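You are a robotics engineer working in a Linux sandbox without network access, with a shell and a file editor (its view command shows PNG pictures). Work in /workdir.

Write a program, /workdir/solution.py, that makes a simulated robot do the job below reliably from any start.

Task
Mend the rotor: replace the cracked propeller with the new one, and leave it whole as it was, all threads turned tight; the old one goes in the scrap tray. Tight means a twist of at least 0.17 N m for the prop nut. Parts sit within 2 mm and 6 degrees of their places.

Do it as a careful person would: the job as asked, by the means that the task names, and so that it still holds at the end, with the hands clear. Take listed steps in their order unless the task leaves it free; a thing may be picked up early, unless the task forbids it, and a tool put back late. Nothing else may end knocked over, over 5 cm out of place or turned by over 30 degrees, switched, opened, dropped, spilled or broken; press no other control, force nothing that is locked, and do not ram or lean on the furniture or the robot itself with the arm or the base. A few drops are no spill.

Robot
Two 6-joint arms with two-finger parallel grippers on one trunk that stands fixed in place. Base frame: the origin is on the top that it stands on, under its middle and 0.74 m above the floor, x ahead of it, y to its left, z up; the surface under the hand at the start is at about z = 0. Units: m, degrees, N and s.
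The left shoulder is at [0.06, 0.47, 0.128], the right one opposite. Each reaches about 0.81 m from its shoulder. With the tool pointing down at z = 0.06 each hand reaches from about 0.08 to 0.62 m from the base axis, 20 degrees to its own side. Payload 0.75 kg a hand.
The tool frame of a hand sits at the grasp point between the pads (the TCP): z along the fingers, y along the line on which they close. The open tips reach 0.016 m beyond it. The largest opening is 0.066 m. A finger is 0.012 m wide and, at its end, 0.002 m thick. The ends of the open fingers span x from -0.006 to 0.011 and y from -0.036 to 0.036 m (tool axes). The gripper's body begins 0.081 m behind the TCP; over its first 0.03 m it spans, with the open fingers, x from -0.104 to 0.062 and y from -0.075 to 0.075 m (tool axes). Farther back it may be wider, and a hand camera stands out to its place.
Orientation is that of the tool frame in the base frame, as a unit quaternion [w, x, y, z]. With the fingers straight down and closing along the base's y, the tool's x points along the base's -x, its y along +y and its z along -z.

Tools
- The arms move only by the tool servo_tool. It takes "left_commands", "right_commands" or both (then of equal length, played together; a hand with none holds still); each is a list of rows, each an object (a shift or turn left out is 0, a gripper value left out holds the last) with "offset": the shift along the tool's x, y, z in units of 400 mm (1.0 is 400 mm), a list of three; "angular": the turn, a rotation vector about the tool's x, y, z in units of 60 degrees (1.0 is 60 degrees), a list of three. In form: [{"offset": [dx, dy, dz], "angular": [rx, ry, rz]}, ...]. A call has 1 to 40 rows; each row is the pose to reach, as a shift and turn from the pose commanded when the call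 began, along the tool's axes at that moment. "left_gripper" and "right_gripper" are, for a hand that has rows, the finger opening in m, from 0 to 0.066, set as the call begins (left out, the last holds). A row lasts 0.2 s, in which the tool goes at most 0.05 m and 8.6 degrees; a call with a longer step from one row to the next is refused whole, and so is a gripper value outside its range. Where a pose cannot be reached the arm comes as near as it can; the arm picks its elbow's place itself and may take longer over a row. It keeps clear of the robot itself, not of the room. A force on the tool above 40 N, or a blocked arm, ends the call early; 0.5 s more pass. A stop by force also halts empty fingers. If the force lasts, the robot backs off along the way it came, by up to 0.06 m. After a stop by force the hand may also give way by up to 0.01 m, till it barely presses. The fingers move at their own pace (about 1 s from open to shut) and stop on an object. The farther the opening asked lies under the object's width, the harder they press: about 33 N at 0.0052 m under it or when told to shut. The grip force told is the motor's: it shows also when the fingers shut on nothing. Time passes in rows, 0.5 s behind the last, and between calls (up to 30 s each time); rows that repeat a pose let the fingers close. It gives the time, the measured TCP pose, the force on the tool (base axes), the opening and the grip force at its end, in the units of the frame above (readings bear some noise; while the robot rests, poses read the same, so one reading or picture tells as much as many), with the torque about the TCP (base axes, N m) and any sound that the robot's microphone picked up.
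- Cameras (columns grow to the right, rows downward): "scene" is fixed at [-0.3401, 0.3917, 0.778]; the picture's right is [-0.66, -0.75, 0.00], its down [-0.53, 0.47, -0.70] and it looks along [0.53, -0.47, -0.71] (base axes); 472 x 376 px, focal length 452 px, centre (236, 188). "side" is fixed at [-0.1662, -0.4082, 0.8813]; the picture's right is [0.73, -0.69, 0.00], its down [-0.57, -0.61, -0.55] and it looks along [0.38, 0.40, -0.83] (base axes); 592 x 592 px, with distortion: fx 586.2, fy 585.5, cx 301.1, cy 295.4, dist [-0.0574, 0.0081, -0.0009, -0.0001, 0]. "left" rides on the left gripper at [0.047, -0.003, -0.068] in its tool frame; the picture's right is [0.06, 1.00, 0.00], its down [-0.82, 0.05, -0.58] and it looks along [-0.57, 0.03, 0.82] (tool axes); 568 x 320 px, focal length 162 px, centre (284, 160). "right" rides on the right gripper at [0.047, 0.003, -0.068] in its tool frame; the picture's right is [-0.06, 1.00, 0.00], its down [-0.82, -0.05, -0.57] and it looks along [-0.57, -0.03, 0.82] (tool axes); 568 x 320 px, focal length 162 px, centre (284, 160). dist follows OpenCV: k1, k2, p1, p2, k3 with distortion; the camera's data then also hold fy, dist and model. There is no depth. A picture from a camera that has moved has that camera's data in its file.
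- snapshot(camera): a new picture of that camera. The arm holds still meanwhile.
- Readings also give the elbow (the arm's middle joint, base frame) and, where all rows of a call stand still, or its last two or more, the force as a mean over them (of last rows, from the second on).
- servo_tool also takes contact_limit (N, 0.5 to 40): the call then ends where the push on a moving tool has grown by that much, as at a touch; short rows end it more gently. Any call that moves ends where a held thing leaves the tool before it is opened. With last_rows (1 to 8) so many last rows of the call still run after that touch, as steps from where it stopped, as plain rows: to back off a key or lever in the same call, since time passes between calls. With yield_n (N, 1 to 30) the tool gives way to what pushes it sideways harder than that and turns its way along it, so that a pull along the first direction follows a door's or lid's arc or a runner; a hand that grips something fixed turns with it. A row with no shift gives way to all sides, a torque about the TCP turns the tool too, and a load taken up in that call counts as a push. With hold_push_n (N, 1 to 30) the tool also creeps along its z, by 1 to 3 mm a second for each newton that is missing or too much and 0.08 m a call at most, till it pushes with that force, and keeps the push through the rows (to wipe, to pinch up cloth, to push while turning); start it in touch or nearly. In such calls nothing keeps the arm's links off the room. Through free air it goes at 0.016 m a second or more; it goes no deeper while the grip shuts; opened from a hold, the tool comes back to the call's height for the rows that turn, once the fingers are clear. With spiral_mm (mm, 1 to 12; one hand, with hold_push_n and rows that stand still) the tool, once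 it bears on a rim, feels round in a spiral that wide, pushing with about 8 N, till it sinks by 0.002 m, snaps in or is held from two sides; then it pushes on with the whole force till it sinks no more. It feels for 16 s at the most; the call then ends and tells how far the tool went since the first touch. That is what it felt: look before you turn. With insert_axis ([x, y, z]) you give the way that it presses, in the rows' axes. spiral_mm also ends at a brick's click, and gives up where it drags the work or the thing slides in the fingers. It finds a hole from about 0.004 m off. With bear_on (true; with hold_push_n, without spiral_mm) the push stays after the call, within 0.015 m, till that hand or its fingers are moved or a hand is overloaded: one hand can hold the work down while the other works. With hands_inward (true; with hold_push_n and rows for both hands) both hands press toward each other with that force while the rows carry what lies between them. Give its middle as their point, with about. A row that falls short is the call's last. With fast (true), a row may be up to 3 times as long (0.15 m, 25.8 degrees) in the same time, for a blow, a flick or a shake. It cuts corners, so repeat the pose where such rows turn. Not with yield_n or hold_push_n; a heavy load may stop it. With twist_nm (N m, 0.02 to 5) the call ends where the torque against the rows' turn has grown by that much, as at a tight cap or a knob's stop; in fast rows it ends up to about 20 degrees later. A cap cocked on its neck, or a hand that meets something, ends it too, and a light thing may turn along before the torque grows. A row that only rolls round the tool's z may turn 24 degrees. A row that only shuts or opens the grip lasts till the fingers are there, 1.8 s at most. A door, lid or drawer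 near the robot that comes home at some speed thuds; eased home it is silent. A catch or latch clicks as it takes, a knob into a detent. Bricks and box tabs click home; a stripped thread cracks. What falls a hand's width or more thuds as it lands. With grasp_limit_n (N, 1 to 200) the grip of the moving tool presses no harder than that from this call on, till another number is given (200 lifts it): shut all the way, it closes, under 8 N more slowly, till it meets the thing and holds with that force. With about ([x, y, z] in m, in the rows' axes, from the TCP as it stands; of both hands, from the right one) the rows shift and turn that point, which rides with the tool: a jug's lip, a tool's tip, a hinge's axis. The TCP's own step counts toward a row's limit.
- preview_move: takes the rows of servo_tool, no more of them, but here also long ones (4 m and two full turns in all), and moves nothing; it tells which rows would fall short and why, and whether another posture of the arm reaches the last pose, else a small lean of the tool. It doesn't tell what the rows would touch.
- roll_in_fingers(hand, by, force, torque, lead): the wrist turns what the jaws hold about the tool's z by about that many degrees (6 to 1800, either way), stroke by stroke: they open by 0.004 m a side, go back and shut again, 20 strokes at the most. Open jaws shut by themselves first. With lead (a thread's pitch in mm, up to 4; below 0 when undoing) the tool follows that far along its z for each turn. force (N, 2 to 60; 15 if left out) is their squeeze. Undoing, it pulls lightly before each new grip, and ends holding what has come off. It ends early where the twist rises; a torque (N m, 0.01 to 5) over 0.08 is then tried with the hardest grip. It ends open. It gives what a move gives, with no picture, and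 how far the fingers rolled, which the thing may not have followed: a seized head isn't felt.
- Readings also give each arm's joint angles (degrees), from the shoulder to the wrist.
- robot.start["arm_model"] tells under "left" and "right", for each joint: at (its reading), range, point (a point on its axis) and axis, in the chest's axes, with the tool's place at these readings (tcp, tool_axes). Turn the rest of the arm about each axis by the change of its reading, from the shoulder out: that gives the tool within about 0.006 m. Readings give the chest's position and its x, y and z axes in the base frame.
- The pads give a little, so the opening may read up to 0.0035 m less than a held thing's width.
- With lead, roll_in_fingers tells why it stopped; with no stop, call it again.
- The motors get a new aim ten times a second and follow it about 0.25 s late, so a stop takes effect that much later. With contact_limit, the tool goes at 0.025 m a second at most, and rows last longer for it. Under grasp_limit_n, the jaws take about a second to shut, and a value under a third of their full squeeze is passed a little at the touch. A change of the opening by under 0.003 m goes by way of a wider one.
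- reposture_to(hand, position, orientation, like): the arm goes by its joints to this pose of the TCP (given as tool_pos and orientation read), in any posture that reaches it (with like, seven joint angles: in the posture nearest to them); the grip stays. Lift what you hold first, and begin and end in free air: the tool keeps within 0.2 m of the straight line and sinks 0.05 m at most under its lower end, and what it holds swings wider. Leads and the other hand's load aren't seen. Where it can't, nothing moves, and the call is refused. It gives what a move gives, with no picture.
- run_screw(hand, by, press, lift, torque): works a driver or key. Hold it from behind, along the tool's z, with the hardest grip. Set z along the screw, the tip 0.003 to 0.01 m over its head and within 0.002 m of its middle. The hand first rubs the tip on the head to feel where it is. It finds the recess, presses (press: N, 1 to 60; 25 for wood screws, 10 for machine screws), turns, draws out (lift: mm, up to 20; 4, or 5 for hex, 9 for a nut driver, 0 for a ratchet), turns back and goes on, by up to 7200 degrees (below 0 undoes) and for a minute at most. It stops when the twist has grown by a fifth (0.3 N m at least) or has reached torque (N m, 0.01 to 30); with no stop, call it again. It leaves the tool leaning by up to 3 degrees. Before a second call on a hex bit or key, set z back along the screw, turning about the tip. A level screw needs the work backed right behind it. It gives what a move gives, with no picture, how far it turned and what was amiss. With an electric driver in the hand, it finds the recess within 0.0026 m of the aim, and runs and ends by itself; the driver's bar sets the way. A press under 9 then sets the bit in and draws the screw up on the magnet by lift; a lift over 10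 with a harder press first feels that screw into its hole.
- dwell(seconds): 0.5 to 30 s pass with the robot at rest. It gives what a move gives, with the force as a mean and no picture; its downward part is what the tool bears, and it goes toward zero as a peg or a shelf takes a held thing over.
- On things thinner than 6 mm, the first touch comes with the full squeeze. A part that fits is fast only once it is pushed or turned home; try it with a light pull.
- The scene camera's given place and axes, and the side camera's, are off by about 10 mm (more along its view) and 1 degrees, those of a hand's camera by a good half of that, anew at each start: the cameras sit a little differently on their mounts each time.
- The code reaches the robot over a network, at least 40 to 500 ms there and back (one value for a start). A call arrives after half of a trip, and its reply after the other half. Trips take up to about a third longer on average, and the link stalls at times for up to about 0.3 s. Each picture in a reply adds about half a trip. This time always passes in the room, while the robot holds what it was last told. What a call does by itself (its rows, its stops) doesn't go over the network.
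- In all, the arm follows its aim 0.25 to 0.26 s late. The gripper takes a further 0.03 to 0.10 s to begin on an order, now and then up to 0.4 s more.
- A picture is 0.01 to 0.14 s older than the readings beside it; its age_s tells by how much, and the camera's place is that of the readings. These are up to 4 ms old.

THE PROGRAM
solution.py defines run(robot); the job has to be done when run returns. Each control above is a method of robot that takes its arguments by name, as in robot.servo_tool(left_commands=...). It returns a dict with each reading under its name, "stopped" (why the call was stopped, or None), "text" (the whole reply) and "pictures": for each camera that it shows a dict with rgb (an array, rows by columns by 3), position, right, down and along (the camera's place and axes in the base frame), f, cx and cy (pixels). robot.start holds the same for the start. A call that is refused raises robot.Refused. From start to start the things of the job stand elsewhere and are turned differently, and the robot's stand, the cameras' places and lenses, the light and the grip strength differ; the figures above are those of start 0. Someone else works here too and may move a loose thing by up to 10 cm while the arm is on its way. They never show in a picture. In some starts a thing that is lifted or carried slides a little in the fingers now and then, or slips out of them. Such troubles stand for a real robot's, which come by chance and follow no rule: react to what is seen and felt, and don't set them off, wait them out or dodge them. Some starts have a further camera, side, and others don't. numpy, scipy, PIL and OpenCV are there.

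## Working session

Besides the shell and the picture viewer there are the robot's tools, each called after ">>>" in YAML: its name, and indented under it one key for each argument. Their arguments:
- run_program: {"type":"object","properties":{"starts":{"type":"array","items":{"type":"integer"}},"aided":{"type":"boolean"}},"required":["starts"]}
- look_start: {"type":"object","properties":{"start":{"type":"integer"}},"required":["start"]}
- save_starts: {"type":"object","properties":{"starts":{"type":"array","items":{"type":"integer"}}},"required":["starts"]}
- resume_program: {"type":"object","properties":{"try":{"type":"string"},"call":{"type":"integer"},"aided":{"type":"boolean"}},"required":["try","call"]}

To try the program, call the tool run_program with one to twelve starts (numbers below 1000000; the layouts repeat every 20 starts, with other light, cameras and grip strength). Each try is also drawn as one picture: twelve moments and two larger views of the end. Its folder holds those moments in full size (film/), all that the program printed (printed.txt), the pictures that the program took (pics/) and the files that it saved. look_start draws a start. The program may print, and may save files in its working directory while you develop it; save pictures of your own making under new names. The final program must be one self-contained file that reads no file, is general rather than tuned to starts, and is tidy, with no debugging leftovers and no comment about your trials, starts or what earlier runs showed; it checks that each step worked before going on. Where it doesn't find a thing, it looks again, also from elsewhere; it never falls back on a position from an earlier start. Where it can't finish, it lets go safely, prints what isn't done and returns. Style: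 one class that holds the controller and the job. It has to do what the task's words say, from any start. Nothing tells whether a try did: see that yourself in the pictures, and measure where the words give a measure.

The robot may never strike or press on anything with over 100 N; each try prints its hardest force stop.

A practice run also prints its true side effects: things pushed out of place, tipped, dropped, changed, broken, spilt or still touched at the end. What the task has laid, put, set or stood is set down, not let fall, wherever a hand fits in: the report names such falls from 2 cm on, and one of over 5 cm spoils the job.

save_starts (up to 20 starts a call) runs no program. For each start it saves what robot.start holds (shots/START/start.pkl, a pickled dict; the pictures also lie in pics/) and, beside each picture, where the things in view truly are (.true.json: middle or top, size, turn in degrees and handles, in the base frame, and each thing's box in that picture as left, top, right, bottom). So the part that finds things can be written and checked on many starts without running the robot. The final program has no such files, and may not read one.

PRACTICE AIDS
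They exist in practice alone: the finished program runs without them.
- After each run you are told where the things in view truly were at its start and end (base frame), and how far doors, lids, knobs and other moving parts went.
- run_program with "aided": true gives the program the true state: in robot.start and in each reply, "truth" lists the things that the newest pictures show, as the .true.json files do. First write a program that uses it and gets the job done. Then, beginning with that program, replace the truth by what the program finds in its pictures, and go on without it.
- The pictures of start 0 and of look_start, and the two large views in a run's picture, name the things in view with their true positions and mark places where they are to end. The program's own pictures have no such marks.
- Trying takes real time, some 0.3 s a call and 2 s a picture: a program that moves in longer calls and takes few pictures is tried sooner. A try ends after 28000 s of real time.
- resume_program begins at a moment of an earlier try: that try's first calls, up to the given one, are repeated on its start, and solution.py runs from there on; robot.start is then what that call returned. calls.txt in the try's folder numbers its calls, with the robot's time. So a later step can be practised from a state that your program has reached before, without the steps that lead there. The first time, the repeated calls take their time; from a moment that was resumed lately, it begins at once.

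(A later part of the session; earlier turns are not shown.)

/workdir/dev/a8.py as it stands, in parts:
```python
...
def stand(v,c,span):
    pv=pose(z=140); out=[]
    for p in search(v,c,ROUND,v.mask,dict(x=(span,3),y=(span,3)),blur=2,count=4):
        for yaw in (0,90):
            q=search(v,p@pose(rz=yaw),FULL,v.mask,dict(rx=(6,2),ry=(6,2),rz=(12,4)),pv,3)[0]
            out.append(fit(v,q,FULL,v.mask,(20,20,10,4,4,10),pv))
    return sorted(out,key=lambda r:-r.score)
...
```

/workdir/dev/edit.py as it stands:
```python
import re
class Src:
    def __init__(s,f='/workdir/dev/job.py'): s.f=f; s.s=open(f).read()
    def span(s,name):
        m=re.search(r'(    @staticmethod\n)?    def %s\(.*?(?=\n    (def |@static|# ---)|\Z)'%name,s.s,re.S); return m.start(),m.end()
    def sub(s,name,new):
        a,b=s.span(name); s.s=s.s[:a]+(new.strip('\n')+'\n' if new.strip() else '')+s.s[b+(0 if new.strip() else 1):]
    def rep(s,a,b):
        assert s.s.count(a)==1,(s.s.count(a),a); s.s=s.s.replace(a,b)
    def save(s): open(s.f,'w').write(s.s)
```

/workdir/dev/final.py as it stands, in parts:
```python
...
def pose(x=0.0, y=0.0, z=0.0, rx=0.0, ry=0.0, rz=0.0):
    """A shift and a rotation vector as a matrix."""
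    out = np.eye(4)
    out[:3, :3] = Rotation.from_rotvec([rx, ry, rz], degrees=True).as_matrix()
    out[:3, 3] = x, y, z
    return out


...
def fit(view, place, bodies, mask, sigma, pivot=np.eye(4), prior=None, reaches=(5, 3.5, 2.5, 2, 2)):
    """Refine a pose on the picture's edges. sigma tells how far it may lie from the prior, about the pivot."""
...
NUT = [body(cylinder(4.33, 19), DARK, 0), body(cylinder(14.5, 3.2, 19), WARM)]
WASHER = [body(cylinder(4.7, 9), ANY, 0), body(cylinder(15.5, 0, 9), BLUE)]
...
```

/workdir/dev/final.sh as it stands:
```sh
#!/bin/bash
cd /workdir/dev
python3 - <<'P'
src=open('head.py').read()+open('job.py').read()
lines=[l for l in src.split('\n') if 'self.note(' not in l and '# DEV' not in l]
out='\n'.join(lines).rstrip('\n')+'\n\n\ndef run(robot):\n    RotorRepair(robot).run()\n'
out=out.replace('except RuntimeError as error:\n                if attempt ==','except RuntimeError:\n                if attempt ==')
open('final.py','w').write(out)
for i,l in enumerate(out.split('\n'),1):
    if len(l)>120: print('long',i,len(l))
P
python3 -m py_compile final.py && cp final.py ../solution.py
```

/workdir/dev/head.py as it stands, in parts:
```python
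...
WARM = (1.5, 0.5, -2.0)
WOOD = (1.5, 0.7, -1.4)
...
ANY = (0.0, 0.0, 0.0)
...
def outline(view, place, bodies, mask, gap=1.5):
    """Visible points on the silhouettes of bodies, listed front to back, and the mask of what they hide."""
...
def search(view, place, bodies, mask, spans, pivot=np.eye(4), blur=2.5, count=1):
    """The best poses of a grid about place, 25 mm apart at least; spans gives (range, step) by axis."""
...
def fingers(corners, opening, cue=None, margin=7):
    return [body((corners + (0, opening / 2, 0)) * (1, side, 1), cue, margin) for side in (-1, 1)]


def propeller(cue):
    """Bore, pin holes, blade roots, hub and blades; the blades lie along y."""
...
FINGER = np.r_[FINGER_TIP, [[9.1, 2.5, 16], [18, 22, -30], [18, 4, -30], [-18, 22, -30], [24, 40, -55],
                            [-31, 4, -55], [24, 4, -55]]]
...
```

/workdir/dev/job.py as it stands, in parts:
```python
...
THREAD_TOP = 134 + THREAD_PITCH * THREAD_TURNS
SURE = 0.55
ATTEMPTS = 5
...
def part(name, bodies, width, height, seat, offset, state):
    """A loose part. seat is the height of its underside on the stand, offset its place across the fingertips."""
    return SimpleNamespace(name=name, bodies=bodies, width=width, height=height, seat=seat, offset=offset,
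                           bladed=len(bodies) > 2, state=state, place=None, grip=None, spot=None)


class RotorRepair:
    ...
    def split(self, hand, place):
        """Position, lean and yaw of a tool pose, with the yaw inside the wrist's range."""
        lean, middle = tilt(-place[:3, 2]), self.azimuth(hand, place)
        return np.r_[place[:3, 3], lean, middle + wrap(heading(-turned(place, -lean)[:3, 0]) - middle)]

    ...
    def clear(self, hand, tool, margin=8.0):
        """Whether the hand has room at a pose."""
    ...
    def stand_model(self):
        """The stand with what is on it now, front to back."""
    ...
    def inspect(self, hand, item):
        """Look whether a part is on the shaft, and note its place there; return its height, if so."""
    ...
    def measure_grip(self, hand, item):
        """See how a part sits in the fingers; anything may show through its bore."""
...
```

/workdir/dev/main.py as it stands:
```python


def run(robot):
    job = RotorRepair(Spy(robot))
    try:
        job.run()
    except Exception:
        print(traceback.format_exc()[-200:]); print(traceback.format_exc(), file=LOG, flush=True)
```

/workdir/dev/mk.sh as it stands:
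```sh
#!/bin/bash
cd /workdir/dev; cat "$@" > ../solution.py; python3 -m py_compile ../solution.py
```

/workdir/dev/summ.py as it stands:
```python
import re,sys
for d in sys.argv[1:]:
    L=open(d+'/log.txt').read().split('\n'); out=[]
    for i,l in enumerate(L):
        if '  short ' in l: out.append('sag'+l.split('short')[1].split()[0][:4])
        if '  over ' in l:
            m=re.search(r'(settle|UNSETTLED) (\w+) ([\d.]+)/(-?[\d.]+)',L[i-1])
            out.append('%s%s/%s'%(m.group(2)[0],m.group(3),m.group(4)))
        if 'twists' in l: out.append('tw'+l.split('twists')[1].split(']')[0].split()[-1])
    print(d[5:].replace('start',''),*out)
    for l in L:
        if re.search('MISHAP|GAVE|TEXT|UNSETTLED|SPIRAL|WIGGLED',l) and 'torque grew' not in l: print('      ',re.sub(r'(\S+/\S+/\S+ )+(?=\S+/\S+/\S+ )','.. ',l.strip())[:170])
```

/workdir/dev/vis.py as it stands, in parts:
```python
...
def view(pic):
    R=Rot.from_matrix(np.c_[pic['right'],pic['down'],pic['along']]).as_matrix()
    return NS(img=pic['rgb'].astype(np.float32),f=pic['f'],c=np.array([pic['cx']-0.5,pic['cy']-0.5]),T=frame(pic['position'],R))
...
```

```bash
cd /workdir; python3 dev/summ.py runs/047_start* | cut -c1-200; for s in 712 732; do grep -n "=====\|touched\|seized\| grip " runs/047_start$s/log.txt | sed -n '/new propeller/,/===== fit_part prop washer/p' | cut -c1-190; done
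```

```text
047_712 sag6.10 r2.4/4.8 sag4.45 r2.8/7.0 sag15.7 r2.6/6.0 tw0.51
047_713 sag7.79 r5.4/6.6 sag-0.8 l2.6/10.4 sag2.71 l3.4/8.3 tw0.41
       [285 398s] MISHAP the prop nut has moved [189.1  112.3   79.4  127.1  127.11   0.05] true(144,72,10 y155 t0)
047_721 sag8.68 r3.9/4.5 sag2.91 l0.9/9.5 sag20.5 l1.3/9.9 tw0.38
047_732 sag4.29 r4.7/3.4 sag-0.3 r2.1/10.9 sag16.1 r2.3/6.5 tw0.36
       [225 386s]   WIGGLED [  0.37   0.47 121.96   1.27  -0.49  -0.  ] F [3. 4. 6.] Tz 0.05 w 31.9 j6 -30.5 true(300,-40,130 y-87 t6) v042
       [227 393s]   WIGGLED [  0.52   0.24 111.65   1.48  -0.95   0.26] F [-2. -3.  6.] Tz 0.07 w 31.9 j6 -31.1 true(300,-40,120 y-90 t2) v043
047_736 sag2.86 r2.9/8.2 sag0.03 l2.3/14.3 sag14.0 l1.9/6.2 tw0.33
047_737 sag2.37 r4.0/6.6 sag1.80 r2.1/14.6 sag5.66 r5.5/5.8 tw0.33
       [211 343s]   WIGGLED [  0.15   0.44 112.16   0.88   0.13   0.37] F [-1. -4.  8.] Tz 0.07 w 31.6 j6 -2.3 true(100,-90,119 y90 t0) v043
       [265 410s] MISHAP the prop nut has moved [ -22.8  -146.1    52.4   127.   -127.36   -0.09] true(-4,-213,10 y170 t0)
047_753 sag7.03 r3.4/6.3 sag2.11 l4.9/8.7 sag14.9 l2.2/5.5 tw0.38
047_781 sag3.23 r5.7/7.7 sag1.05 l1.4/11.1 sag4.16 l2.3/7.6 tw0.33
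       [282 426s] MISHAP the prop nut has moved [373.2   79.2   56.   126.99 127.35  -0.34] true(345,173,10 y122 t0)
95:[175 301s] ===== fit_part new propeller
104:[197 335s]   touched 0 [ 2.25  1.87  0.75  0.61 -1.24 -0.06] F [-0. -2.  6.] Tz -0.04 w 45.7 j6 39.2
105:[198 337s]   seized new propeller [ 2.75  2.07  0.65  0.62 -1.36  0.05] F [-0. -2.  8.] Tz 0.00 w 32.1 j6 39.2
107:[204 342s] grip new propeller v035 [ 0.08 -2.26  0.45 -0.33 -0.24  2.82] 0.85 [1.   1.   0.75 0.   0.   0.71 0.   0.84] depth 12.9 true(310,-252,32 y-177 t1)
108:[206 345s] grip new propeller v036 [ 0.06  0.12 -0.11  0.13 -0.26 -0.06] 0.74 [0.94 1.   0.75 0.   0.   0.49 0.   0.75] depth 12.8 true(313,-250,159 y-176 t1)
109:[208 349s] grip new propeller v037 [ 0.    0.02 -0.1  -0.01  0.05  0.04] 0.70 [0.9  1.   0.75 0.   0.   0.4  0.   0.73] depth 12.7 true(196,-240,180 y-176 t0)
110:[210 353s] grip new propeller v038 [-0.05  0.14 -0.2   0.23  0.04 -0.04] 0.76 [0.97 1.   0.88 0.   0.   0.55 0.   0.74] depth 12.5 true(199,-250,189 y-91 t1)
111:[212 358s] grip new propeller v039 [-0.01  0.1  -0.17 -0.12  0.2   0.01] 0.63 [0.9  1.   0.88 0.   0.   0.49 0.   0.56] depth 12.3 true(302,-85,176 y-90 t1)
113:[214 360s] grip new propeller v040 [-0.07 -0.56  0.77 -0.22 -0.11 -0.02] 0.66 [0.97 1.   0.75 0.   0.   0.53 0.   0.59] depth 13.1 true(300,-42,165 y-90 t1)
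120:[229 381s] ===== fit_part prop washer
95:[180 310s] ===== fit_part new propeller
104:[198 341s]   touched 0 [-0.29 -0.15  0.29  0.67 -0.86 -0.21] F [0. 2. 9.] Tz -0.05 w 45.8 j6 38.7
106:[200 343s]   seized new propeller [ 0.51 -1.15  0.59  0.57 -0.98  0.36] F [3. 3. 9.] Tz 0.03 w 32.1 j6 38.3
108:[205 347s] grip new propeller v035 [ 0.03 -2.76  0.86  0.95 -0.31  1.19] 0.27 [1.   0.11 0.03 0.   0.   0.65 0.05 0.01] depth 13.4 true(310,-256,29 y-170 t1)
109:[207 351s] grip new propeller v036 [-0.04 -2.52  0.81  2.22  0.04  0.38] 0.23 [1.   0.11 0.03 0.   0.   0.33 0.   0.07] depth 13.4 true(311,-254,158 y-170 t1)
110:[209 355s] grip new propeller v037 [ 0.1  -2.61  0.64  1.37 -0.55  1.19] 0.24 [1.   0.11 0.   0.   0.   0.39 0.01 0.04] depth 13.2 true(194,-243,180 y-169 t0)
111:[211 359s] grip new propeller v038 [-0.02 -2.4   0.18  1.01  0.21  1.06] 0.26 [0.97 0.11 0.12 0.   0.   0.48 0.   0.05] depth 12.7 true(198,-251,190 y-80 t1)
112:[213 364s] grip new propeller v039 [-0.07 -2.94  0.68 -0.22  0.19  1.21] 0.29 [0.97 0.11 0.12 0.   0.   0.59 0.   0.03] depth 13.1 true(300,-91,179 y-79 t1)
114:[215 366s] grip new propeller v040 [  0.22  -3.7   -1.39 -14.36   1.1    6.84] 0.38 [0.71 0.08 0.75 0.   0.   0.51 0.   0.19] depth 10.3 true(300,-48,166 y-79 t1)
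123:[236 403s] ===== fit_part prop washer
```

```bash
cd /workdir/dev; grep -n "def measure_grip" -A20 job.py; cat > g1.py <<'P'
import pickle,sys,re,glob,numpy as np
from PIL import Image
ns={}; exec(open('/workdir/dev/head.py').read()+open('/workdir/dev/job.py').read(),ns); globals().update(ns)
np.set_printoptions(precision=1,suppress=True,linewidth=200)
def load(d,n):
    p=pickle.load(open(f'{d}/{n}.pkl','rb')); v=SimpleNamespace(image=np.array(Image.open(f'{d}/{n}.png')).astype(np.float32),**{k:p[k] for k in ('focal','centre','tool','camera','hand')})
    v.clear=np.zeros(v.image.shape[:2],np.uint8); v.mask=outline(v,v.tool,fingers(FINGER,p['opening']),v.clear).mask
    return v,p
job=RotorRepair.__new__(RotorRepair); out=[]
RotorRepair.note=lambda s,*a: out.append(a); RotorRepair.true=lambda s,i:''
for d in sys.argv[1:]:
    for l in open(d+'/log.txt'):
        m=re.search(r'\] grip (new|cracked) propeller (v\d+) \[(.*?)\] ([\d.]+)',l)
        if not m: continue
        v,p=load(d,m.group(2)); name=m.group(1)+' propeller'
        item=part(name,propeller(WOOD if m.group(1)=='new' else (ANY if getattr(job,'seen',None)==d else WARM)),33,13,112,3.0,'held'); item.grip=p['parts'][name]['grip']
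        if m.group(1)=='cracked': job.seen=d
        job.look=lambda h: v; out.clear(); job.measure_grip(v.hand,item); a=out[-1]
        old=np.array(m.group(3).split(),float)
        if np.abs(a[3]-old).max()>0.7 or a[4]<0.5: print(d[-12:],m.group(2),m.group(1),old,m.group(4),'->',a[3],'%.2f'%a[4])
P
```

```text
380:    def measure_grip(self, hand, item):
381-        """See how a part sits in the fingers; anything may show through its bore."""
382-        view, pivot, bore = self.look(hand), pose(z=item.height / 2), item.bodies[0]
383-        bodies = [body(bore.corners, ANY, bore.margin, bore.weight)] + item.bodies[1:]
384-        expected = view.tool @ item.grip
385-        result = fit(view, expected, bodies, view.mask, (1, 3, 3, 4, 2, 2), pivot)
386-        if result.score < 0.8:
387-            start = search(view, expected, bodies, view.mask, dict(y=(9, 1), z=(11, 1), rx=(40, 2)), pivot, 1.5)[0]
388-            slid = fit(view, start, bodies, view.mask, (1, 5, 5, 8, 2, 2), pivot)
389-            swing = abs(vector(inverse(expected) @ slid.place)[3])
390-            if slid.score > result.score + max(0.05, swing / 130):
391-                result = slid
392-        self.note('grip', item.name, view.name, vector(inverse(expected) @ result.place), result.score, result.shares, 'depth %.1f' % (item.height - transform(inverse(result.place) @ view.tool, (4, 0, TIP))[2]), self.true(item))
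393-        if result.score > 0.35:
394-            item.grip = inverse(view.tool) @ result.place
395-
396-    def map_table(self, views):
397-        """Note what the hands must keep clear of, and choose bare table near the stand for the nut and the washer."""
398-        xs, ys = np.mgrid[-240:301:6, -420:421:6]
399-        ground, distance = np.stack([xs, ys, 0 * xs], -1), np.hypot(xs, ys)
400-        pixels = [project(v, transform(inverse(v.camera) @ self.stand[v.hand], ground)) for v in views]
```

View /workdir/runs/047_start732/v035.png

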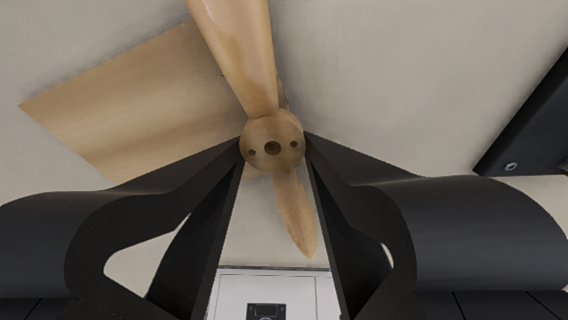

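```bash
cd /workdir/dev; python3 - <<'P'
from edit import Src
S=Src()
S.rep('''        if result.score < 0.8:
            start = search(view, expected, bodies, view.mask, dict(y=(9, 1), z=(11, 1), rx=(40, 2)), pivot, 1.5)[0]
            slid = fit''','''        skewed, swung = dict(y=(6, 1), z=(3, 1), rz=(24, 1)), dict(y=(9, 1), z=(11, 1), rx=(40, 2))
        for spans in (skewed, swung) if item.bladed else (swung,):
            if result.score > 0.8:
                break
            start = search(view, expected, bodies, view.mask, spans, pivot, 1.5)[0]
            slid = fit''')
S.save()
P
python3 g1.py ../runs/047_start* ../runs/027_start* 2>&1 | cut -c1-170 | head -50
```

```text
Traceback (most recent call last):
  File "/workdir/dev/g1.py", line 18, in <module>
    job.look=lambda h: v; out.clear(); job.measure_grip(v.hand,item); a=out[-1]
                                       ~~~~~~~~~~~~~~~~^^^^^^^^^^^^^
  File "<string>", line 653, in measure_grip
AttributeError: 'types.SimpleNamespace' object has no attribute 'name'
```

```bash
cd /workdir/dev; sed -i "s/    v.clear=np.zeros/    v.name=n; v.clear=np.zeros/" g1.py; python3 g1.py ../runs/047_start* ../runs/027_start* 2>&1 | sed 's/  */ /g' | cut -c1-150 | head -40
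```

```text
047_start732 v035 new [ 0. -2.8 0.9 0.9 -0.3 1.2] 0.27 -> [ 0. -2.7 0.3 -0.3 -0. 10.2] 0.78
047_start732 v036 new [-0. -2.5 0.8 2.2 0. 0.4] 0.23 -> [ 0.1 -2.7 0.4 -0.3 -0.1 10.2] 0.64
047_start732 v037 new [ 0.1 -2.6 0.6 1.4 -0.6 1.2] 0.24 -> [ 0.1 -2.6 0.2 -0.3 -0.2 10.1] 0.67
047_start732 v038 new [-0. -2.4 0.2 1. 0.2 1.1] 0.26 -> [ 0. -2.6 0.2 -0.2 0. 10.1] 0.75
047_start732 v039 new [-0.1 -2.9 0.7 -0.2 0.2 1.2] 0.29 -> [-0. -2.9 0.6 -0.4 0.4 10.1] 0.68
047_start732 v040 new [ 0.2 -3.7 -1.4 -14.4 1.1 6.8] 0.38 -> [ 0.1 -2.8 0.6 -0.3 -0.2 10.2] 0.66
```

```bash
cd /workdir; cat > dev/low.py <<'P'
import sys,re,collections
S=collections.defaultdict(list)
for d in sys.argv[1:]:
    for l in open(d+'/log.txt'):
        m=re.match(r'\[\d+ \d+s\] +([a-z ]+?) (v\d+) \[.*?\] (\d\.\d\d)',l)
        if m and not m.group(1).startswith(('discover','calib')): S[m.group(1)].append((float(m.group(3)),d[-12:].replace('start','')+':'+m.group(2)))
for k,v in S.items():
    v.sort(); print('%-26s n=%d med %.2f low:'%(k,len(v),v[len(v)//2][0]),*['%.2f %s'%x for x in v[:3]])
P
python3 dev/low.py runs/047_start* runs/027_start*; cd dev; ./mk.sh head.py job.py dbg.py main.py
```

```text
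stand left                 n=174 med 0.86 low: 0.75 047_713:v053 0.76 027_419:v057 0.76 047_713:v012
stand right                n=132 med 0.86 low: 0.73 027_402:v010 0.73 027_417:v018 0.76 047_737:v010
inspect prop nut           n=60 med 0.89 low: 0.77 047_736:v064 0.78 027_416:v063 0.80 047_736:v013
grip prop nut              n=120 med 0.94 low: 0.74 047_732:v060 0.79 027_402:v060 0.79 047_732:v014
inspect prop washer        n=43 med 0.84 low: 0.55 027_402:v053 0.66 027_402:v054 0.71 047_781:v052
grip prop washer           n=140 med 0.88 low: 0.72 027_406:v017 0.74 047_713:v049 0.75 047_713:v017
inspect cracked propeller  n=20 med 0.82 low: 0.74 047_736:v020 0.76 027_404:v020 0.76 047_713:v020
grip cracked propeller     n=166 med 0.91 low: 0.71 027_412:v022 0.71 047_712:v021 0.74 027_404:v021
tray                       n=40 med 0.91 low: 0.71 027_406:v030 0.72 027_417:v029 0.72 047_712:v030
in tray                    n=20 med 0.93 low: 0.88 047_732:v030 0.90 027_404:v030 0.90 027_417:v034
spot new propeller         n=20 med 0.96 low: 0.82 027_402:v031 0.85 027_419:v033 0.86 027_415:v033
part new propeller         n=40 med 0.93 low: 0.78 027_415:v035 0.80 027_404:v034 0.82 047_721:v034
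grip new propeller         n=120 med 0.70 low: 0.23 047_732:v036 0.24 047_732:v037 0.26 047_732:v038
inspect new propeller      n=20 med 0.85 low: 0.72 027_415:v043 0.78 027_419:v043 0.78 047_737:v044
spot prop washer           n=20 med 1.00 low: 1.00 027_402:v045 1.00 027_404:v046 1.00 027_405:v044
part prop washer           n=40 med 1.00 low: 0.96 027_404:v048 0.97 027_402:v047 0.97 027_406:v046
spot prop nut              n=23 med 0.97 low: 0.88 027_402:v056 0.90 047_781:v058 0.91 027_413:v054
part prop nut              n=45 med 0.90 low: 0.00 047_737:v058 0.00 047_781:v056 0.07 047_713:v055
```

>>> run_program:
  starts: [732,752,762,763,765,766,767,769,770,775,778,779]
  aided: true

```text
start 732: the program ran to its end; ended at 656 s after 384 calls; force stops 0; side effects: none; picture: runs/048_start732/film.png
truly, at the start (base frame, m): new propeller middle [0.312, -0.254, 0.013], turned -180.0 degrees; prop washer middle [0.3, -0.04, 0.13], turned -90.0 degrees; prop nut middle [0.3, -0.04, 0.144], turned -90.0 degrees; cracked propeller middle [0.3, -0.04, 0.119], turned -90.0 degrees; scrap tray top [0.355, 0.21, 0.004], turned -90.0 degrees; scrap tray middle [0.355, 0.21, 0.014], turned -90.0 degrees; peg board middle [0.316, -0.329, 0.008], turned -74.0 degrees; leaflet middle [0.639, -0.159, 0.133], turned -95.0 degrees
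truly, at the end (base frame, m): new propeller middle [0.3, -0.04, 0.119], turned -91.0 degrees; prop washer middle [0.3, -0.04, 0.13], turned -86.0 degrees; prop nut middle [0.3, -0.04, 0.144], turned 134.0 degrees; cracked propeller middle [0.36, 0.211, 0.011], turned -1.0 degrees; scrap tray top [0.355, 0.216, 0.004], turned -90.0 degrees; peg board middle [0.315, -0.324, 0.008], turned -75.0 degrees; scrap tray middle [0.355, 0.216, 0.014], turned -90.0 degrees

start 752: the program ran to its end; ended at 569 s after 366 calls; force stops 0; side effects: none; picture: runs/048_start752/film.png
truly, at the start (base frame, m): new propeller middle [0.312, -0.254, 0.013], turned -180.0 degrees; prop washer middle [0.3, -0.04, 0.13], turned -90.0 degrees; prop nut middle [0.3, -0.04, 0.144], turned -90.0 degrees; cracked propeller middle [0.3, -0.04, 0.119], turned -90.0 degrees; scrap tray top [0.355, 0.21, 0.004], turned -90.0 degrees; scrap tray middle [0.355, 0.21, 0.014], turned -90.0 degrees; peg board middle [0.316, -0.329, 0.008], turned -74.0 degrees; leaflet middle [0.639, -0.159, 0.133], turned -95.0 degrees
truly, at the end (base frame, m): new propeller middle [0.3, -0.04, 0.119], turned -90.0 degrees; prop washer middle [0.3, -0.04, 0.13], turned -87.0 degrees; prop nut middle [0.3, -0.04, 0.144], turned 153.0 degrees; cracked propeller middle [0.361, 0.212, 0.011], turned -1.0 degrees; scrap tray top [0.356, 0.217, 0.004], turned -90.0 degrees; peg board middle [0.315, -0.324, 0.008], turned -75.0 degrees; scrap tray middle [0.356, 0.217, 0.014], turned -90.0 degrees

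start 762: the program ran to its end; ended at 549 s after 368 calls; force stops 0; side effects: none; picture: runs/048_start762/film.png
truly, at the start (base frame, m): new propeller middle [0.12, -0.27, 0.007], turned 61.0 degrees; prop washer middle [0.3, -0.04, 0.13], turned -90.0 degrees; prop nut middle [0.3, -0.04, 0.144], turned -90.0 degrees; cracked propeller middle [0.3, -0.04, 0.119], turned -90.0 degrees; scrap tray top [0.355, 0.21, 0.004], turned -90.0 degrees; peg board middle [0.192, -0.231, 0.008], turned -66.0 degrees; scrap tray middle [0.355, 0.21, 0.014], turned -90.0 degrees; leaflet middle [0.567, -0.2, 0.133], turned -77.0 degrees
truly, at the end (base frame, m): new propeller middle [0.3, -0.04, 0.119], turned 90.0 degrees; prop washer middle [0.3, -0.04, 0.13], turned -92.0 degrees; prop nut middle [0.3, -0.04, 0.144], turned 135.0 degrees; cracked propeller middle [0.356, 0.214, 0.011], turned -2.0 degrees; scrap tray top [0.354, 0.217, 0.004], turned -90.0 degrees; peg board middle [0.192, -0.231, 0.008], turned -66.0 degrees; scrap tray middle [0.354, 0.217, 0.014], turned -90.0 degrees; leaflet middle [0.567, -0.2, 0.133], turned -77.0 degrees

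start 763: the program ran to its end; ended at 718 s after 412 calls; force stops 0; side effects: none; picture: runs/048_start763/film.png
truly, at the start (base frame, m): new propeller middle [0.229, -0.357, 0.013], turned 68.0 degrees; prop washer middle [0.2, 0.01, 0.13], turned -90.0 degrees; prop nut middle [0.2, 0.01, 0.144], turned -90.0 degrees; cracked propeller middle [0.2, 0.01, 0.119], turned -90.0 degrees; scrap tray top [0.255, 0.26, 0.004], turned -90.0 degrees; scrap tray middle [0.255, 0.26, 0.014], turned -90.0 degrees; leaflet middle [0.534, -0.101, 0.133], turned -90.0 degrees; peg board middle [0.173, -0.288, 0.008], turned -82.0 degrees
truly, at the end (base frame, m): new propeller middle [0.2, 0.01, 0.119], turned 90.0 degrees; prop washer middle [0.2, 0.01, 0.13], turned -58.0 degrees; prop nut middle [0.2, 0.01, 0.144], turned 92.0 degrees; cracked propeller middle [0.25, 0.256, 0.011], turned -2.0 degrees; scrap tray top [0.255, 0.26, 0.004], turned -90.0 degrees; scrap tray middle [0.255, 0.26, 0.014], turned -90.0 degrees; peg board middle [0.176, -0.289, 0.008], turned -82.0 degrees

start 765: the program ran to its end; ended at 532 s after 367 calls; force stops 0; side effects: none; picture: runs/048_start765/film.png
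truly, at the start (base frame, m): new propeller middle [0.312, -0.189, 0.007], turned -53.0 degrees; prop washer middle [0.2, -0.04, 0.13], turned -90.0 degrees; prop nut middle [0.2, -0.04, 0.144], turned -90.0 degrees; cracked propeller middle [0.2, -0.04, 0.119], turned -90.0 degrees; scrap tray top [0.255, 0.21, 0.004], turned -90.0 degrees; scrap tray middle [0.255, 0.21, 0.014], turned -90.0 degrees; peg board middle [0.23, -0.28, 0.008], turned -90.0 degrees; leaflet middle [0.523, -0.225, 0.133], turned -90.0 degrees
truly, at the end (base frame, m): new propeller middle [0.2, -0.04, 0.119], turned -90.0 degrees; prop washer middle [0.2, -0.04, 0.13], turned -96.0 degrees; prop nut middle [0.2, -0.04, 0.144], turned 134.0 degrees; cracked propeller middle [0.251, 0.206, 0.011], turned 0.0 degrees; scrap tray top [0.255, 0.21, 0.004], turned -90.0 degrees; peg board middle [0.23, -0.28, 0.008], turned -90.0 degrees; scrap tray middle [0.255, 0.21, 0.014], turned -90.0 degrees; leaflet middle [0.523, -0.225, 0.133], turned -90.0 degrees

start 766: the program ran to its end; ended at 573 s after 354 calls; force stops 0; side effects: none; picture: runs/048_start766/film.png
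truly, at the start (base frame, m): new propeller middle [0.228, -0.335, 0.013], turned 33.0 degrees; prop washer middle [0.25, 0.01, 0.13], turned -90.0 degrees; prop nut middle [0.25, 0.01, 0.144], turned -90.0 degrees; cracked propeller middle [0.25, 0.01, 0.119], turned -90.0 degrees; scrap tray top [0.305, 0.26, 0.004], turned -90.0 degrees; peg board middle [0.169, -0.296, 0.008], turned -66.0 degrees; scrap tray middle [0.305, 0.26, 0.014], turned -90.0 degrees; leaflet middle [0.586, -0.087, 0.133], turned -91.0 degrees
truly, at the end (base frame, m): new propeller middle [0.25, 0.01, 0.119], turned 90.0 degrees; prop washer middle [0.25, 0.01, 0.13], turned -104.0 degrees; prop nut middle [0.25, 0.01, 0.144], turned 125.0 degrees; cracked propeller middle [0.304, 0.263, 0.011], turned 0.0 degrees; scrap tray top [0.306, 0.266, 0.004], turned -90.0 degrees; peg board middle [0.173, -0.302, 0.008], turned -67.0 degrees; scrap tray middle [0.306, 0.266, 0.014], turned -90.0 degrees

start 767: the program ran to its end; ended at 679 s after 405 calls; force stops 0; side effects: none; picture: runs/048_start767/film.png
truly, at the start (base frame, m): new propeller middle [0.158, -0.248, 0.013], turned -64.0 degrees; prop washer middle [0.2, -0.04, 0.13], turned -90.0 degrees; prop nut middle [0.2, -0.04, 0.144], turned -90.0 degrees; cracked propeller middle [0.2, -0.04, 0.119], turned -90.0 degrees; scrap tray top [0.255, 0.21, 0.004], turned -90.0 degrees; leaflet middle [0.467, -0.16, 0.133], turned -95.0 degrees; scrap tray middle [0.255, 0.21, 0.014], turned -90.0 degrees; peg board middle [0.148, -0.301, 0.008], turned -106.0 degrees
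truly, at the end (base frame, m): new propeller middle [0.2, -0.04, 0.119], turned -91.0 degrees; prop washer middle [0.2, -0.04, 0.13], turned -46.0 degrees; prop nut middle [0.2, -0.04, 0.144], turned 149.0 degrees; cracked propeller middle [0.26, 0.217, 0.011], turned 1.0 degrees; scrap tray top [0.254, 0.218, 0.004], turned -90.0 degrees; peg board middle [0.153, -0.299, 0.008], turned -106.0 degrees; scrap tray middle [0.254, 0.218, 0.014], turned -90.0 degrees; leaflet middle [0.467, -0.16, 0.133], turned -95.0 degrees

start 769: the program ran to its end; ended at 546 s after 373 calls; force stops 0; side effects: none; picture: runs/048_start769/film.png
truly, at the start (base frame, m): new propeller middle [0.177, -0.235, 0.013], turned 177.0 degrees; prop washer middle [0.2, 0.01, 0.13], turned -90.0 degrees; prop nut middle [0.2, 0.01, 0.144], turned -90.0 degrees; cracked propeller middle [0.2, 0.01, 0.119], turned -90.0 degrees; scrap tray top [0.255, 0.26, 0.004], turned -90.0 degrees; leaflet middle [0.487, -0.137, 0.133], turned -89.0 degrees; scrap tray middle [0.255, 0.26, 0.014], turned -90.0 degrees; peg board middle [0.154, -0.162, 0.008], turned -72.0 degrees
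truly, at the end (base frame, m): new propeller middle [0.2, 0.01, 0.119], turned -90.0 degrees; prop washer middle [0.2, 0.01, 0.13], turned 167.0 degrees; prop nut middle [0.2, 0.01, 0.144], turned 91.0 degrees; cracked propeller middle [0.255, 0.259, 0.011], turned -2.0 degrees; scrap tray top [0.255, 0.26, 0.004], turned -90.0 degrees; scrap tray middle [0.255, 0.26, 0.014], turned -90.0 degrees; peg board middle [0.154, -0.167, 0.008], turned -72.0 degrees; leaflet middle [0.487, -0.137, 0.133], turned -89.0 degrees

start 770: the program ran to its end; ended at 513 s after 371 calls; force stops 0; side effects: none; picture: runs/048_start770/film.png
truly, at the start (base frame, m): new propeller middle [0.233, -0.239, 0.013], turned -176.0 degrees; prop washer middle [0.3, -0.04, 0.13], turned -90.0 degrees; prop nut middle [0.3, -0.04, 0.144], turned -90.0 degrees; cracked propeller middle [0.3, -0.04, 0.119], turned -90.0 degrees; scrap tray top [0.355, 0.21, 0.004], turned -90.0 degrees; peg board middle [0.279, -0.205, 0.008], turned -95.0 degrees; scrap tray middle [0.355, 0.21, 0.014], turned -90.0 degrees; leaflet middle [0.586, -0.113, 0.133], turned -79.0 degrees
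truly, at the end (base frame, m): new propeller middle [0.3, -0.04, 0.119], turned -90.0 degrees; prop washer middle [0.3, -0.04, 0.13], turned -87.0 degrees; prop nut middle [0.3, -0.04, 0.144], turned 149.0 degrees; cracked propeller middle [0.355, 0.212, 0.011], turned 0.0 degrees; scrap tray top [0.356, 0.202, 0.004], turned -90.0 degrees; peg board middle [0.279, -0.199, 0.008], turned -95.0 degrees; scrap tray middle [0.356, 0.202, 0.014], turned -90.0 degrees

start 775: the program ran to its end; ended at 671 s after 380 calls; force stops 0; side effects: none; picture: runs/048_start775/film.png
truly, at the start (base frame, m): new propeller middle [0.221, -0.252, 0.013], turned 136.0 degrees; prop washer middle [0.15, 0.01, 0.13], turned -90.0 degrees; prop nut middle [0.15, 0.01, 0.144], turned -90.0 degrees; cracked propeller middle [0.15, 0.01, 0.119], turned -90.0 degrees; scrap tray top [0.205, 0.26, 0.004], turned -90.0 degrees; leaflet middle [0.471, -0.135, 0.133], turned -87.0 degrees; peg board middle [0.201, -0.186, 0.008], turned -95.0 degrees; scrap tray middle [0.205, 0.26, 0.014], turned -90.0 degrees
truly, at the end (base frame, m): new propeller middle [0.15, 0.01, 0.119], turned 90.0 degrees; prop washer middle [0.15, 0.01, 0.13], turned -97.0 degrees; prop nut middle [0.15, 0.01, 0.144], turned 140.0 degrees; cracked propeller middle [0.202, 0.255, 0.011], turned -2.0 degrees; scrap tray top [0.205, 0.26, 0.004], turned -90.0 degrees; scrap tray middle [0.205, 0.26, 0.014], turned -90.0 degrees; peg board middle [0.205, -0.181, 0.008], turned -95.0 degrees; leaflet middle [0.471, -0.135, 0.133], turned -87.0 degrees

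start 778: the program ran to its end; ended at 684 s after 389 calls; force stops 0; side effects: none; picture: runs/048_start778/film.png
truly, at the start (base frame, m): new propeller middle [0.134, -0.208, 0.013], turned 56.0 degrees; prop washer middle [0.15, 0.01, 0.13], turned -90.0 degrees; prop nut middle [0.15, 0.01, 0.144], turned -90.0 degrees; cracked propeller middle [0.15, 0.01, 0.119], turned -90.0 degrees; scrap tray top [0.205, 0.26, 0.004], turned -90.0 degrees; leaflet middle [0.465, -0.056, 0.133], turned -83.0 degrees; scrap tray middle [0.205, 0.26, 0.014], turned -90.0 degrees; peg board middle [0.117, -0.241, 0.008], turned -83.0 degrees
truly, at the end (base frame, m): new propeller middle [0.15, 0.01, 0.119], turned 90.0 degrees; prop washer middle [0.15, 0.01, 0.13], turned 173.0 degrees; prop nut middle [0.15, 0.01, 0.144], turned 153.0 degrees; cracked propeller middle [0.208, 0.258, 0.011], turned 0.0 degrees; scrap tray top [0.205, 0.26, 0.004], turned -90.0 degrees; scrap tray middle [0.205, 0.26, 0.014], turned -90.0 degrees; peg board middle [0.116, -0.24, 0.008], turned -83.0 degrees

start 779: the program ran to its end; ended at 658 s after 372 calls; force stops 0; side effects: none; picture: runs/048_start779/film.png
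truly, at the start (base frame, m): new propeller middle [0.0, -0.274, 0.007], turned 79.0 degrees; prop washer middle [0.15, 0.01, 0.13], turned -90.0 degrees; prop nut middle [0.15, 0.01, 0.144], turned -90.0 degrees; cracked propeller middle [0.15, 0.01, 0.119], turned -90.0 degrees; scrap tray top [0.205, 0.26, 0.004], turned -90.0 degrees; leaflet middle [0.406, -0.159, 0.133], turned -98.0 degrees; scrap tray middle [0.205, 0.26, 0.014], turned -90.0 degrees; peg board middle [0.18, -0.23, 0.008], turned -90.0 degrees
truly, at the end (base frame, m): new propeller middle [0.15, 0.01, 0.119], turned 90.0 degrees; prop washer middle [0.15, 0.01, 0.13], turned -93.0 degrees; prop nut middle [0.15, 0.01, 0.144], turned 141.0 degrees; cracked propeller middle [0.203, 0.258, 0.011], turned 0.0 degrees; scrap tray top [0.205, 0.26, 0.004], turned -90.0 degrees; scrap tray middle [0.205, 0.26, 0.014], turned -90.0 degrees; peg board middle [0.18, -0.23, 0.008], turned -90.0 degrees; leaflet middle [0.406, -0.159, 0.133], turned -98.0 degrees
```

```bash
cd /workdir; python3 dev/summ.py runs/048_start* | cut -c1-170; python3 dev/low.py runs/048_start* | awk '{for(i=1;i<=NF;i++) if($i=="low:" && $(i+1)<0.68) print}'; grep -h "inspect prop washer" runs/027_start402/log.txt | cut -c1-170; cd dev; ./final.sh; cp final.py final_v3.py
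```

```text
048_732 sag7.43 r3.4/6.3 sag3.94 r3.2/6.4 sag16.8 r2.6/6.3 tw0.33
       [223 383s]   WIGGLED [  0.83   0.59 111.98   0.55   0.13   0.46] F [-3. -3.  6.] Tz 0.07 w 32.2 j6 -25.8 true(300,-40,119 y-91 t0) v042
048_752 sag5.25 r4.5/7.7 sag1.87 r4.2/9.7 sag1.22 r5.4/10.4 tw0.36
048_762 sag6.50 r2.8/5.1 sag2.19 r1.0/9.9 sag18.6 r1.6/4.9 tw0.38
       [211 312s]   WIGGLED [  0.41   0.88 112.61  -0.16  -0.02   0.32] F [-2. -5.  9.] Tz 0.09 w 31.6 j6 -27.9 true(300,-40,119 y90 t0) v042
048_763 sag6.82 r4.0/5.8 sag3.71 l1.1/11.7 sag1.97 l4.0/10.7 tw0.34
       [223 387s] MISHAP the prop washer has moved [ 323.3    74.1    54.7    23.56 -178.09   -0.27] true(275,90,5 y-6 t1)
048_765 sag3.89 r3.8/8.8 sag17.7 r2.3/17.9 sag4.63 r3.7/7.0 tw0.32
       [215] TEXT the right tool went since the first touch: [-0.0002, 0.0004, -0.0262] | stopped in row 10 (right hand): it sank and bears again, or is held from two sid
       [216 307s]   SPIRAL [  0.29  -0.06 115.89  -0.61   0.54  -0.3 ] F [-1. -2. -4.] Tz 0.03 w 31.6 j6 -22.4 true(200,-40,121 y-91 t1) v041
       [218 313s]   WIGGLED [  0.17   1.27 115.8    0.51   0.19   0.28] F [-2. -6.  1.] Tz 0.04 w 31.5 j6 -22.9 true(200,-40,120 y-90 t1) v042
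       [220 319s]   WIGGLED [  0.66   2.28 115.69   0.59  -0.05   0.04] F [-1. -4.  3.] Tz 0.05 w 31.5 j6 -22.6 true(200,-40,120 y-90 t1) v043
048_766 sag8.75 r3.1/5.6 sag1.72 l1.6/10.0 sag18.2 l1.2/6.4 tw0.36
048_767 sag7.07 r3.7/6.7 sag4.89 l2.8/8.3 sag3.32 l3.3/9.3 tw0.34
       [226 376s]   WIGGLED [  0.08  -0.25 113.09   0.1    0.35   0.51] F [-4. -5. -0.] Tz 0.03 w 31.7 j6 -14.0 true(200,-40,119 y-91 t1) v042
       [282 458s]   UNSETTLED left .. 1.1/-2.5/0.3 F [-1.  3. -4.] Tz 0.00 w 29.5 j6 -2.7
048_769 sag8.11 r3.5/5.1 sag1.25 l1.9/10.5 sag1.26 l4.1/11.2 tw0.39
048_770 sag4.81 r2.8/5.6 sag1.92 r2.8/9.8 sag4.48 r3.7/6.3 tw0.35
048_775 sag6.91 r3.3/5.4 sag1.90 l5.0/10.1 sag14.3 l1.7/6.5 tw0.34
048_778 sag8.24 r4.4/6.7 sag2.04 l3.2/9.8 sag18.0 l2.9/8.2 tw0.34
048_779 sag6.61 r0.7/5.1 sag3.22 l2.9/8.6 sag2.51 l2.4/9.6 tw0.32
inspect prop washer        n=24 med 0.82 low: 0.64 048_765:v016 0.72 048_767:v053 0.74 048_752:v052
grip new propeller         n=72 med 0.72 low: 0.59 048_763:v037 0.60 048_752:v036 0.61 048_763:v040
part prop washer           n=28 med 1.00 low: 0.04 048_763:v046 0.89 048_763:v049 0.93 048_763:v050
[100 150s] inspect prop washer v016 [  0.01  -0.03 124.4   -0.03   0.    -0.32] 0.78 [0.78] true(300,-40,130 y-90 t0)
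[284 361s] inspect prop washer v053 [ -0.05   0.03 124.31   0.     0.05  -0.03] 0.55 [0.55] true(300,-40,130 y-93 t0)
[288 365s] inspect prop washer v054 [ -0.15   0.05 124.44   0.04   0.07  -0.07] 0.66 [0.66] true(300,-40,130 y-93 t0)
```

```bash
cd /workdir/dev; grep -n "def inspect" -A19 job.py; cat > g2.py <<'P'
import pickle,sys,re,glob,numpy as np
from multiprocessing import Pool
src=open('g1.py').read().split('job=RotorRepair')[0]; exec(src)
def one(a):
    d,n,kind=a; v,p=load(d,n); job=RotorRepair.__new__(RotorRepair); out=[]
    job.note=lambda *a: out.append(a); job.true=lambda i:''
    job.nut=part('prop nut',NUT,29,19,134,0.,p['parts']['prop nut']['state']); job.washer=part('prop washer',WASHER,31,9,125,3.,'on' if kind=='prop washer' else 'loose')
    job.old=part('c',propeller(WARM),33,13,112,3.,p['parts']['cracked propeller']['state']); job.new=part('n',propeller(WOOD),33,13,112,3.,p['parts']['new propeller']['state'])
    st=p['stand'][v.hand]; bodies,pivot=job.stand_model(),pose(z=140)
    s=search(v,st,bodies,v.mask,dict(x=(8,1),y=(8,1),z=(8,2)),pivot,2)[0]; r=fit(v,s,bodies,v.mask,(8,8,8,2,2,3),pivot)
    job.stand={v.hand:r.place}; job.measure_stand=lambda *a: v
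    job.inspect(v.hand,job.washer); o=out[0]
    return kind,[x for x in o if isinstance(x,float)][0],d[-12:]+':'+n
if __name__=='__main__':
    jobs=[(d,m.group(2),m.group(1)) for d in sys.argv[1:] for m in re.finditer(r'inspect (prop washer|new propeller|cracked propeller) (v\d+)',open(d+'/log.txt').read())]
    R=Pool(4).map(one,jobs)
    for k in ('prop washer','new propeller','cracked propeller'):
        v=sorted((s,n) for kk,s,n in R if kk==k); print(k,len(v),'low',['%.2f'%s for s,n in v[:6]],'high',['%.2f'%s for s,n in v[-6:]])
P
python3 g2.py ../runs/048_start* ../runs/047_start* ../runs/027_start* ../runs/023_start* 2>&1 | tail -5
```

```text
320:    def inspect(self, hand, item):
321-        """Look whether a part is on the shaft, and note its place there; return its height, if so."""
322-        bodies, pivot = item.bodies[1:], pose(z=item.height)
323-        span = (SHAFT_TOP - item.seat) / 2
324-        spans = dict(z=(span + 1, 0.5), rz=(90, 2)) if item.bladed else dict(z=(span + 1, 0.5))
325-        for height, turn in ((178, 0), (190, 30)):
326-            view = self.measure_stand(hand, height, turn)
327-            mask = outline(view, self.stand[hand], [body(cylinder(4, SHAFT_TOP - 8, SHAFT_TOP))], view.mask).mask
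328-            start = search(view, self.stand[hand] @ pose(z=item.seat + span), bodies, mask, spans, pivot, 1.5)[0]
329-            result = fit(view, start, bodies, mask, (0.2, 0.2, 3, 0.5, 0.5, 3), pivot)
330-            found = vector(inverse(self.stand[hand]) @ result.place)
331-            self.note('inspect', item.name, view.name, found, result.score, result.shares, self.true(item))
332-            if result.score > SURE:
333-                item.state, item.place = 'on', self.stand[hand] @ pose(z=found[2], rz=found[5])
334-                return found[2]
335-        item.state = 'loose'
336-        return None
337-
338-    def seated(self, hand, item):
339-        height = self.inspect(hand, item)
prop washer 93 low ['0.55', '0.64', '0.66', '0.70', '0.70', '0.70'] high ['0.90', '0.90', '0.90', '0.91', '0.91', '0.91']
new propeller 44 low ['0.01', '0.01', '0.02', '0.02', '0.02', '0.02'] high ['0.08', '0.10', '0.11', '0.11', '0.11', '0.14']
cracked propeller 44 low ['0.01', '0.02', '0.02', '0.02', '0.02', '0.02'] high ['0.11', '0.12', '0.12', '0.13', '0.13', '0.14']
```

```bash
cd /workdir/dev; python3 - <<'P'
from edit import Src
S=Src()
S.rep('''            if result.score > SURE:
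                item.state, item.place = 'on', self.stand[hand]''','''            if result.score > (FAINT if item is self.washer else SURE):
                item.state, item.place = 'on', self.stand[hand]''')
S.rep("        if result.score > 0.35:\n            item.grip","        if result.score > FAINT:\n            item.grip")
S.save()
P
grep -n "^SURE" head.py job.py; sed -i 's/^SURE = 0.55$/ATTEMPTS = 5\n\n# Shares of an outline that must match: as a rule, and where a part has the colour of what lies behind it.\nSURE, FAINT = 0.55, 0.35/' head.py job.py
python3 - <<'P'
for f in ('head.py','job.py'):
    s=open(f).read(); s=s.replace("SURE, FAINT = 0.55, 0.35\nATTEMPTS = 5\n","SURE, FAINT = 0.55, 0.35\n"); open(f,'w').write(s)
P
./final.sh; cp final.py final_v3.py; diff final_v2.py final.py; md5sum ../solution.py
```

```text
job.py:4:SURE = 0.55
262d261
< SURE = 0.55
264a264,266
> # Shares of an outline that must match: as a rule, and where a part has the colour of what lies behind it.
> SURE, FAINT = 0.55, 0.35
> 
581c583
<             if result.score > SURE:
---
>             if result.score > (FAINT if item is self.washer else SURE):
632,633c634,638
<         if result.score < 0.8:
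<             start = search(view, expected, bodies, view.mask, dict(y=(9, 1), z=(11, 1), rx=(40, 2)), pivot, 1.5)[0]
---
>         skewed, swung = dict(y=(6, 1), z=(3, 1), rz=(24, 1)), dict(y=(9, 1), z=(11, 1), rx=(40, 2))
>         for spans in (skewed, swung) if item.bladed else (swung,):
>             if result.score > 0.8:
>                 break
>             start = search(view, expected, bodies, view.mask, spans, pivot, 1.5)[0]
638c643
<         if result.score > 0.35:
---
>         if result.score > FAINT:
766a772,781
>     def touch_down(self, hand, axis, target):
>         """Lower the open fingers along a loose part's axis until they touch; then take the arm's weight off them."""
>         if axis[2] < 0.993:
>             self.settle(hand, pose(*17 * axis) @ target, 1.2, 2.5)
>         self.settle(hand, pose(*4.5 * axis) @ target, 0.9, 2.2)
>         self.press(hand, 2, 2)
>         for _ in range(3):
>             if self.state[hand + '_wrist_force'][2] > 8:
>                 self.move(hand, pose(z=2) @ self.aim(hand))
> 
770,771c785,788
<         if item.state == 'on' and item is not self.nut:
<             self.feel_down(hand, item, target)
---
>         if item.state == 'loose':
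>             self.touch_down(hand, place[:3, 2], target)
>         elif item is self.nut:
>             self.settle(hand, pose(z=4.5) @ target, 0.9, 2.2)
773,776c790
<             flat = abs(place[2, 2]) > 0.8
<             self.settle(hand, pose(z=4.5 * flat) @ target, 0.9, 2.2)
<             if item.state == 'loose' and flat:
<                 self.press(hand, 2, 2)
---
>             self.feel_down(hand, item, target)
ee2a724a8f051115bf8d3a40fdc69eb4  ../solution.py
```

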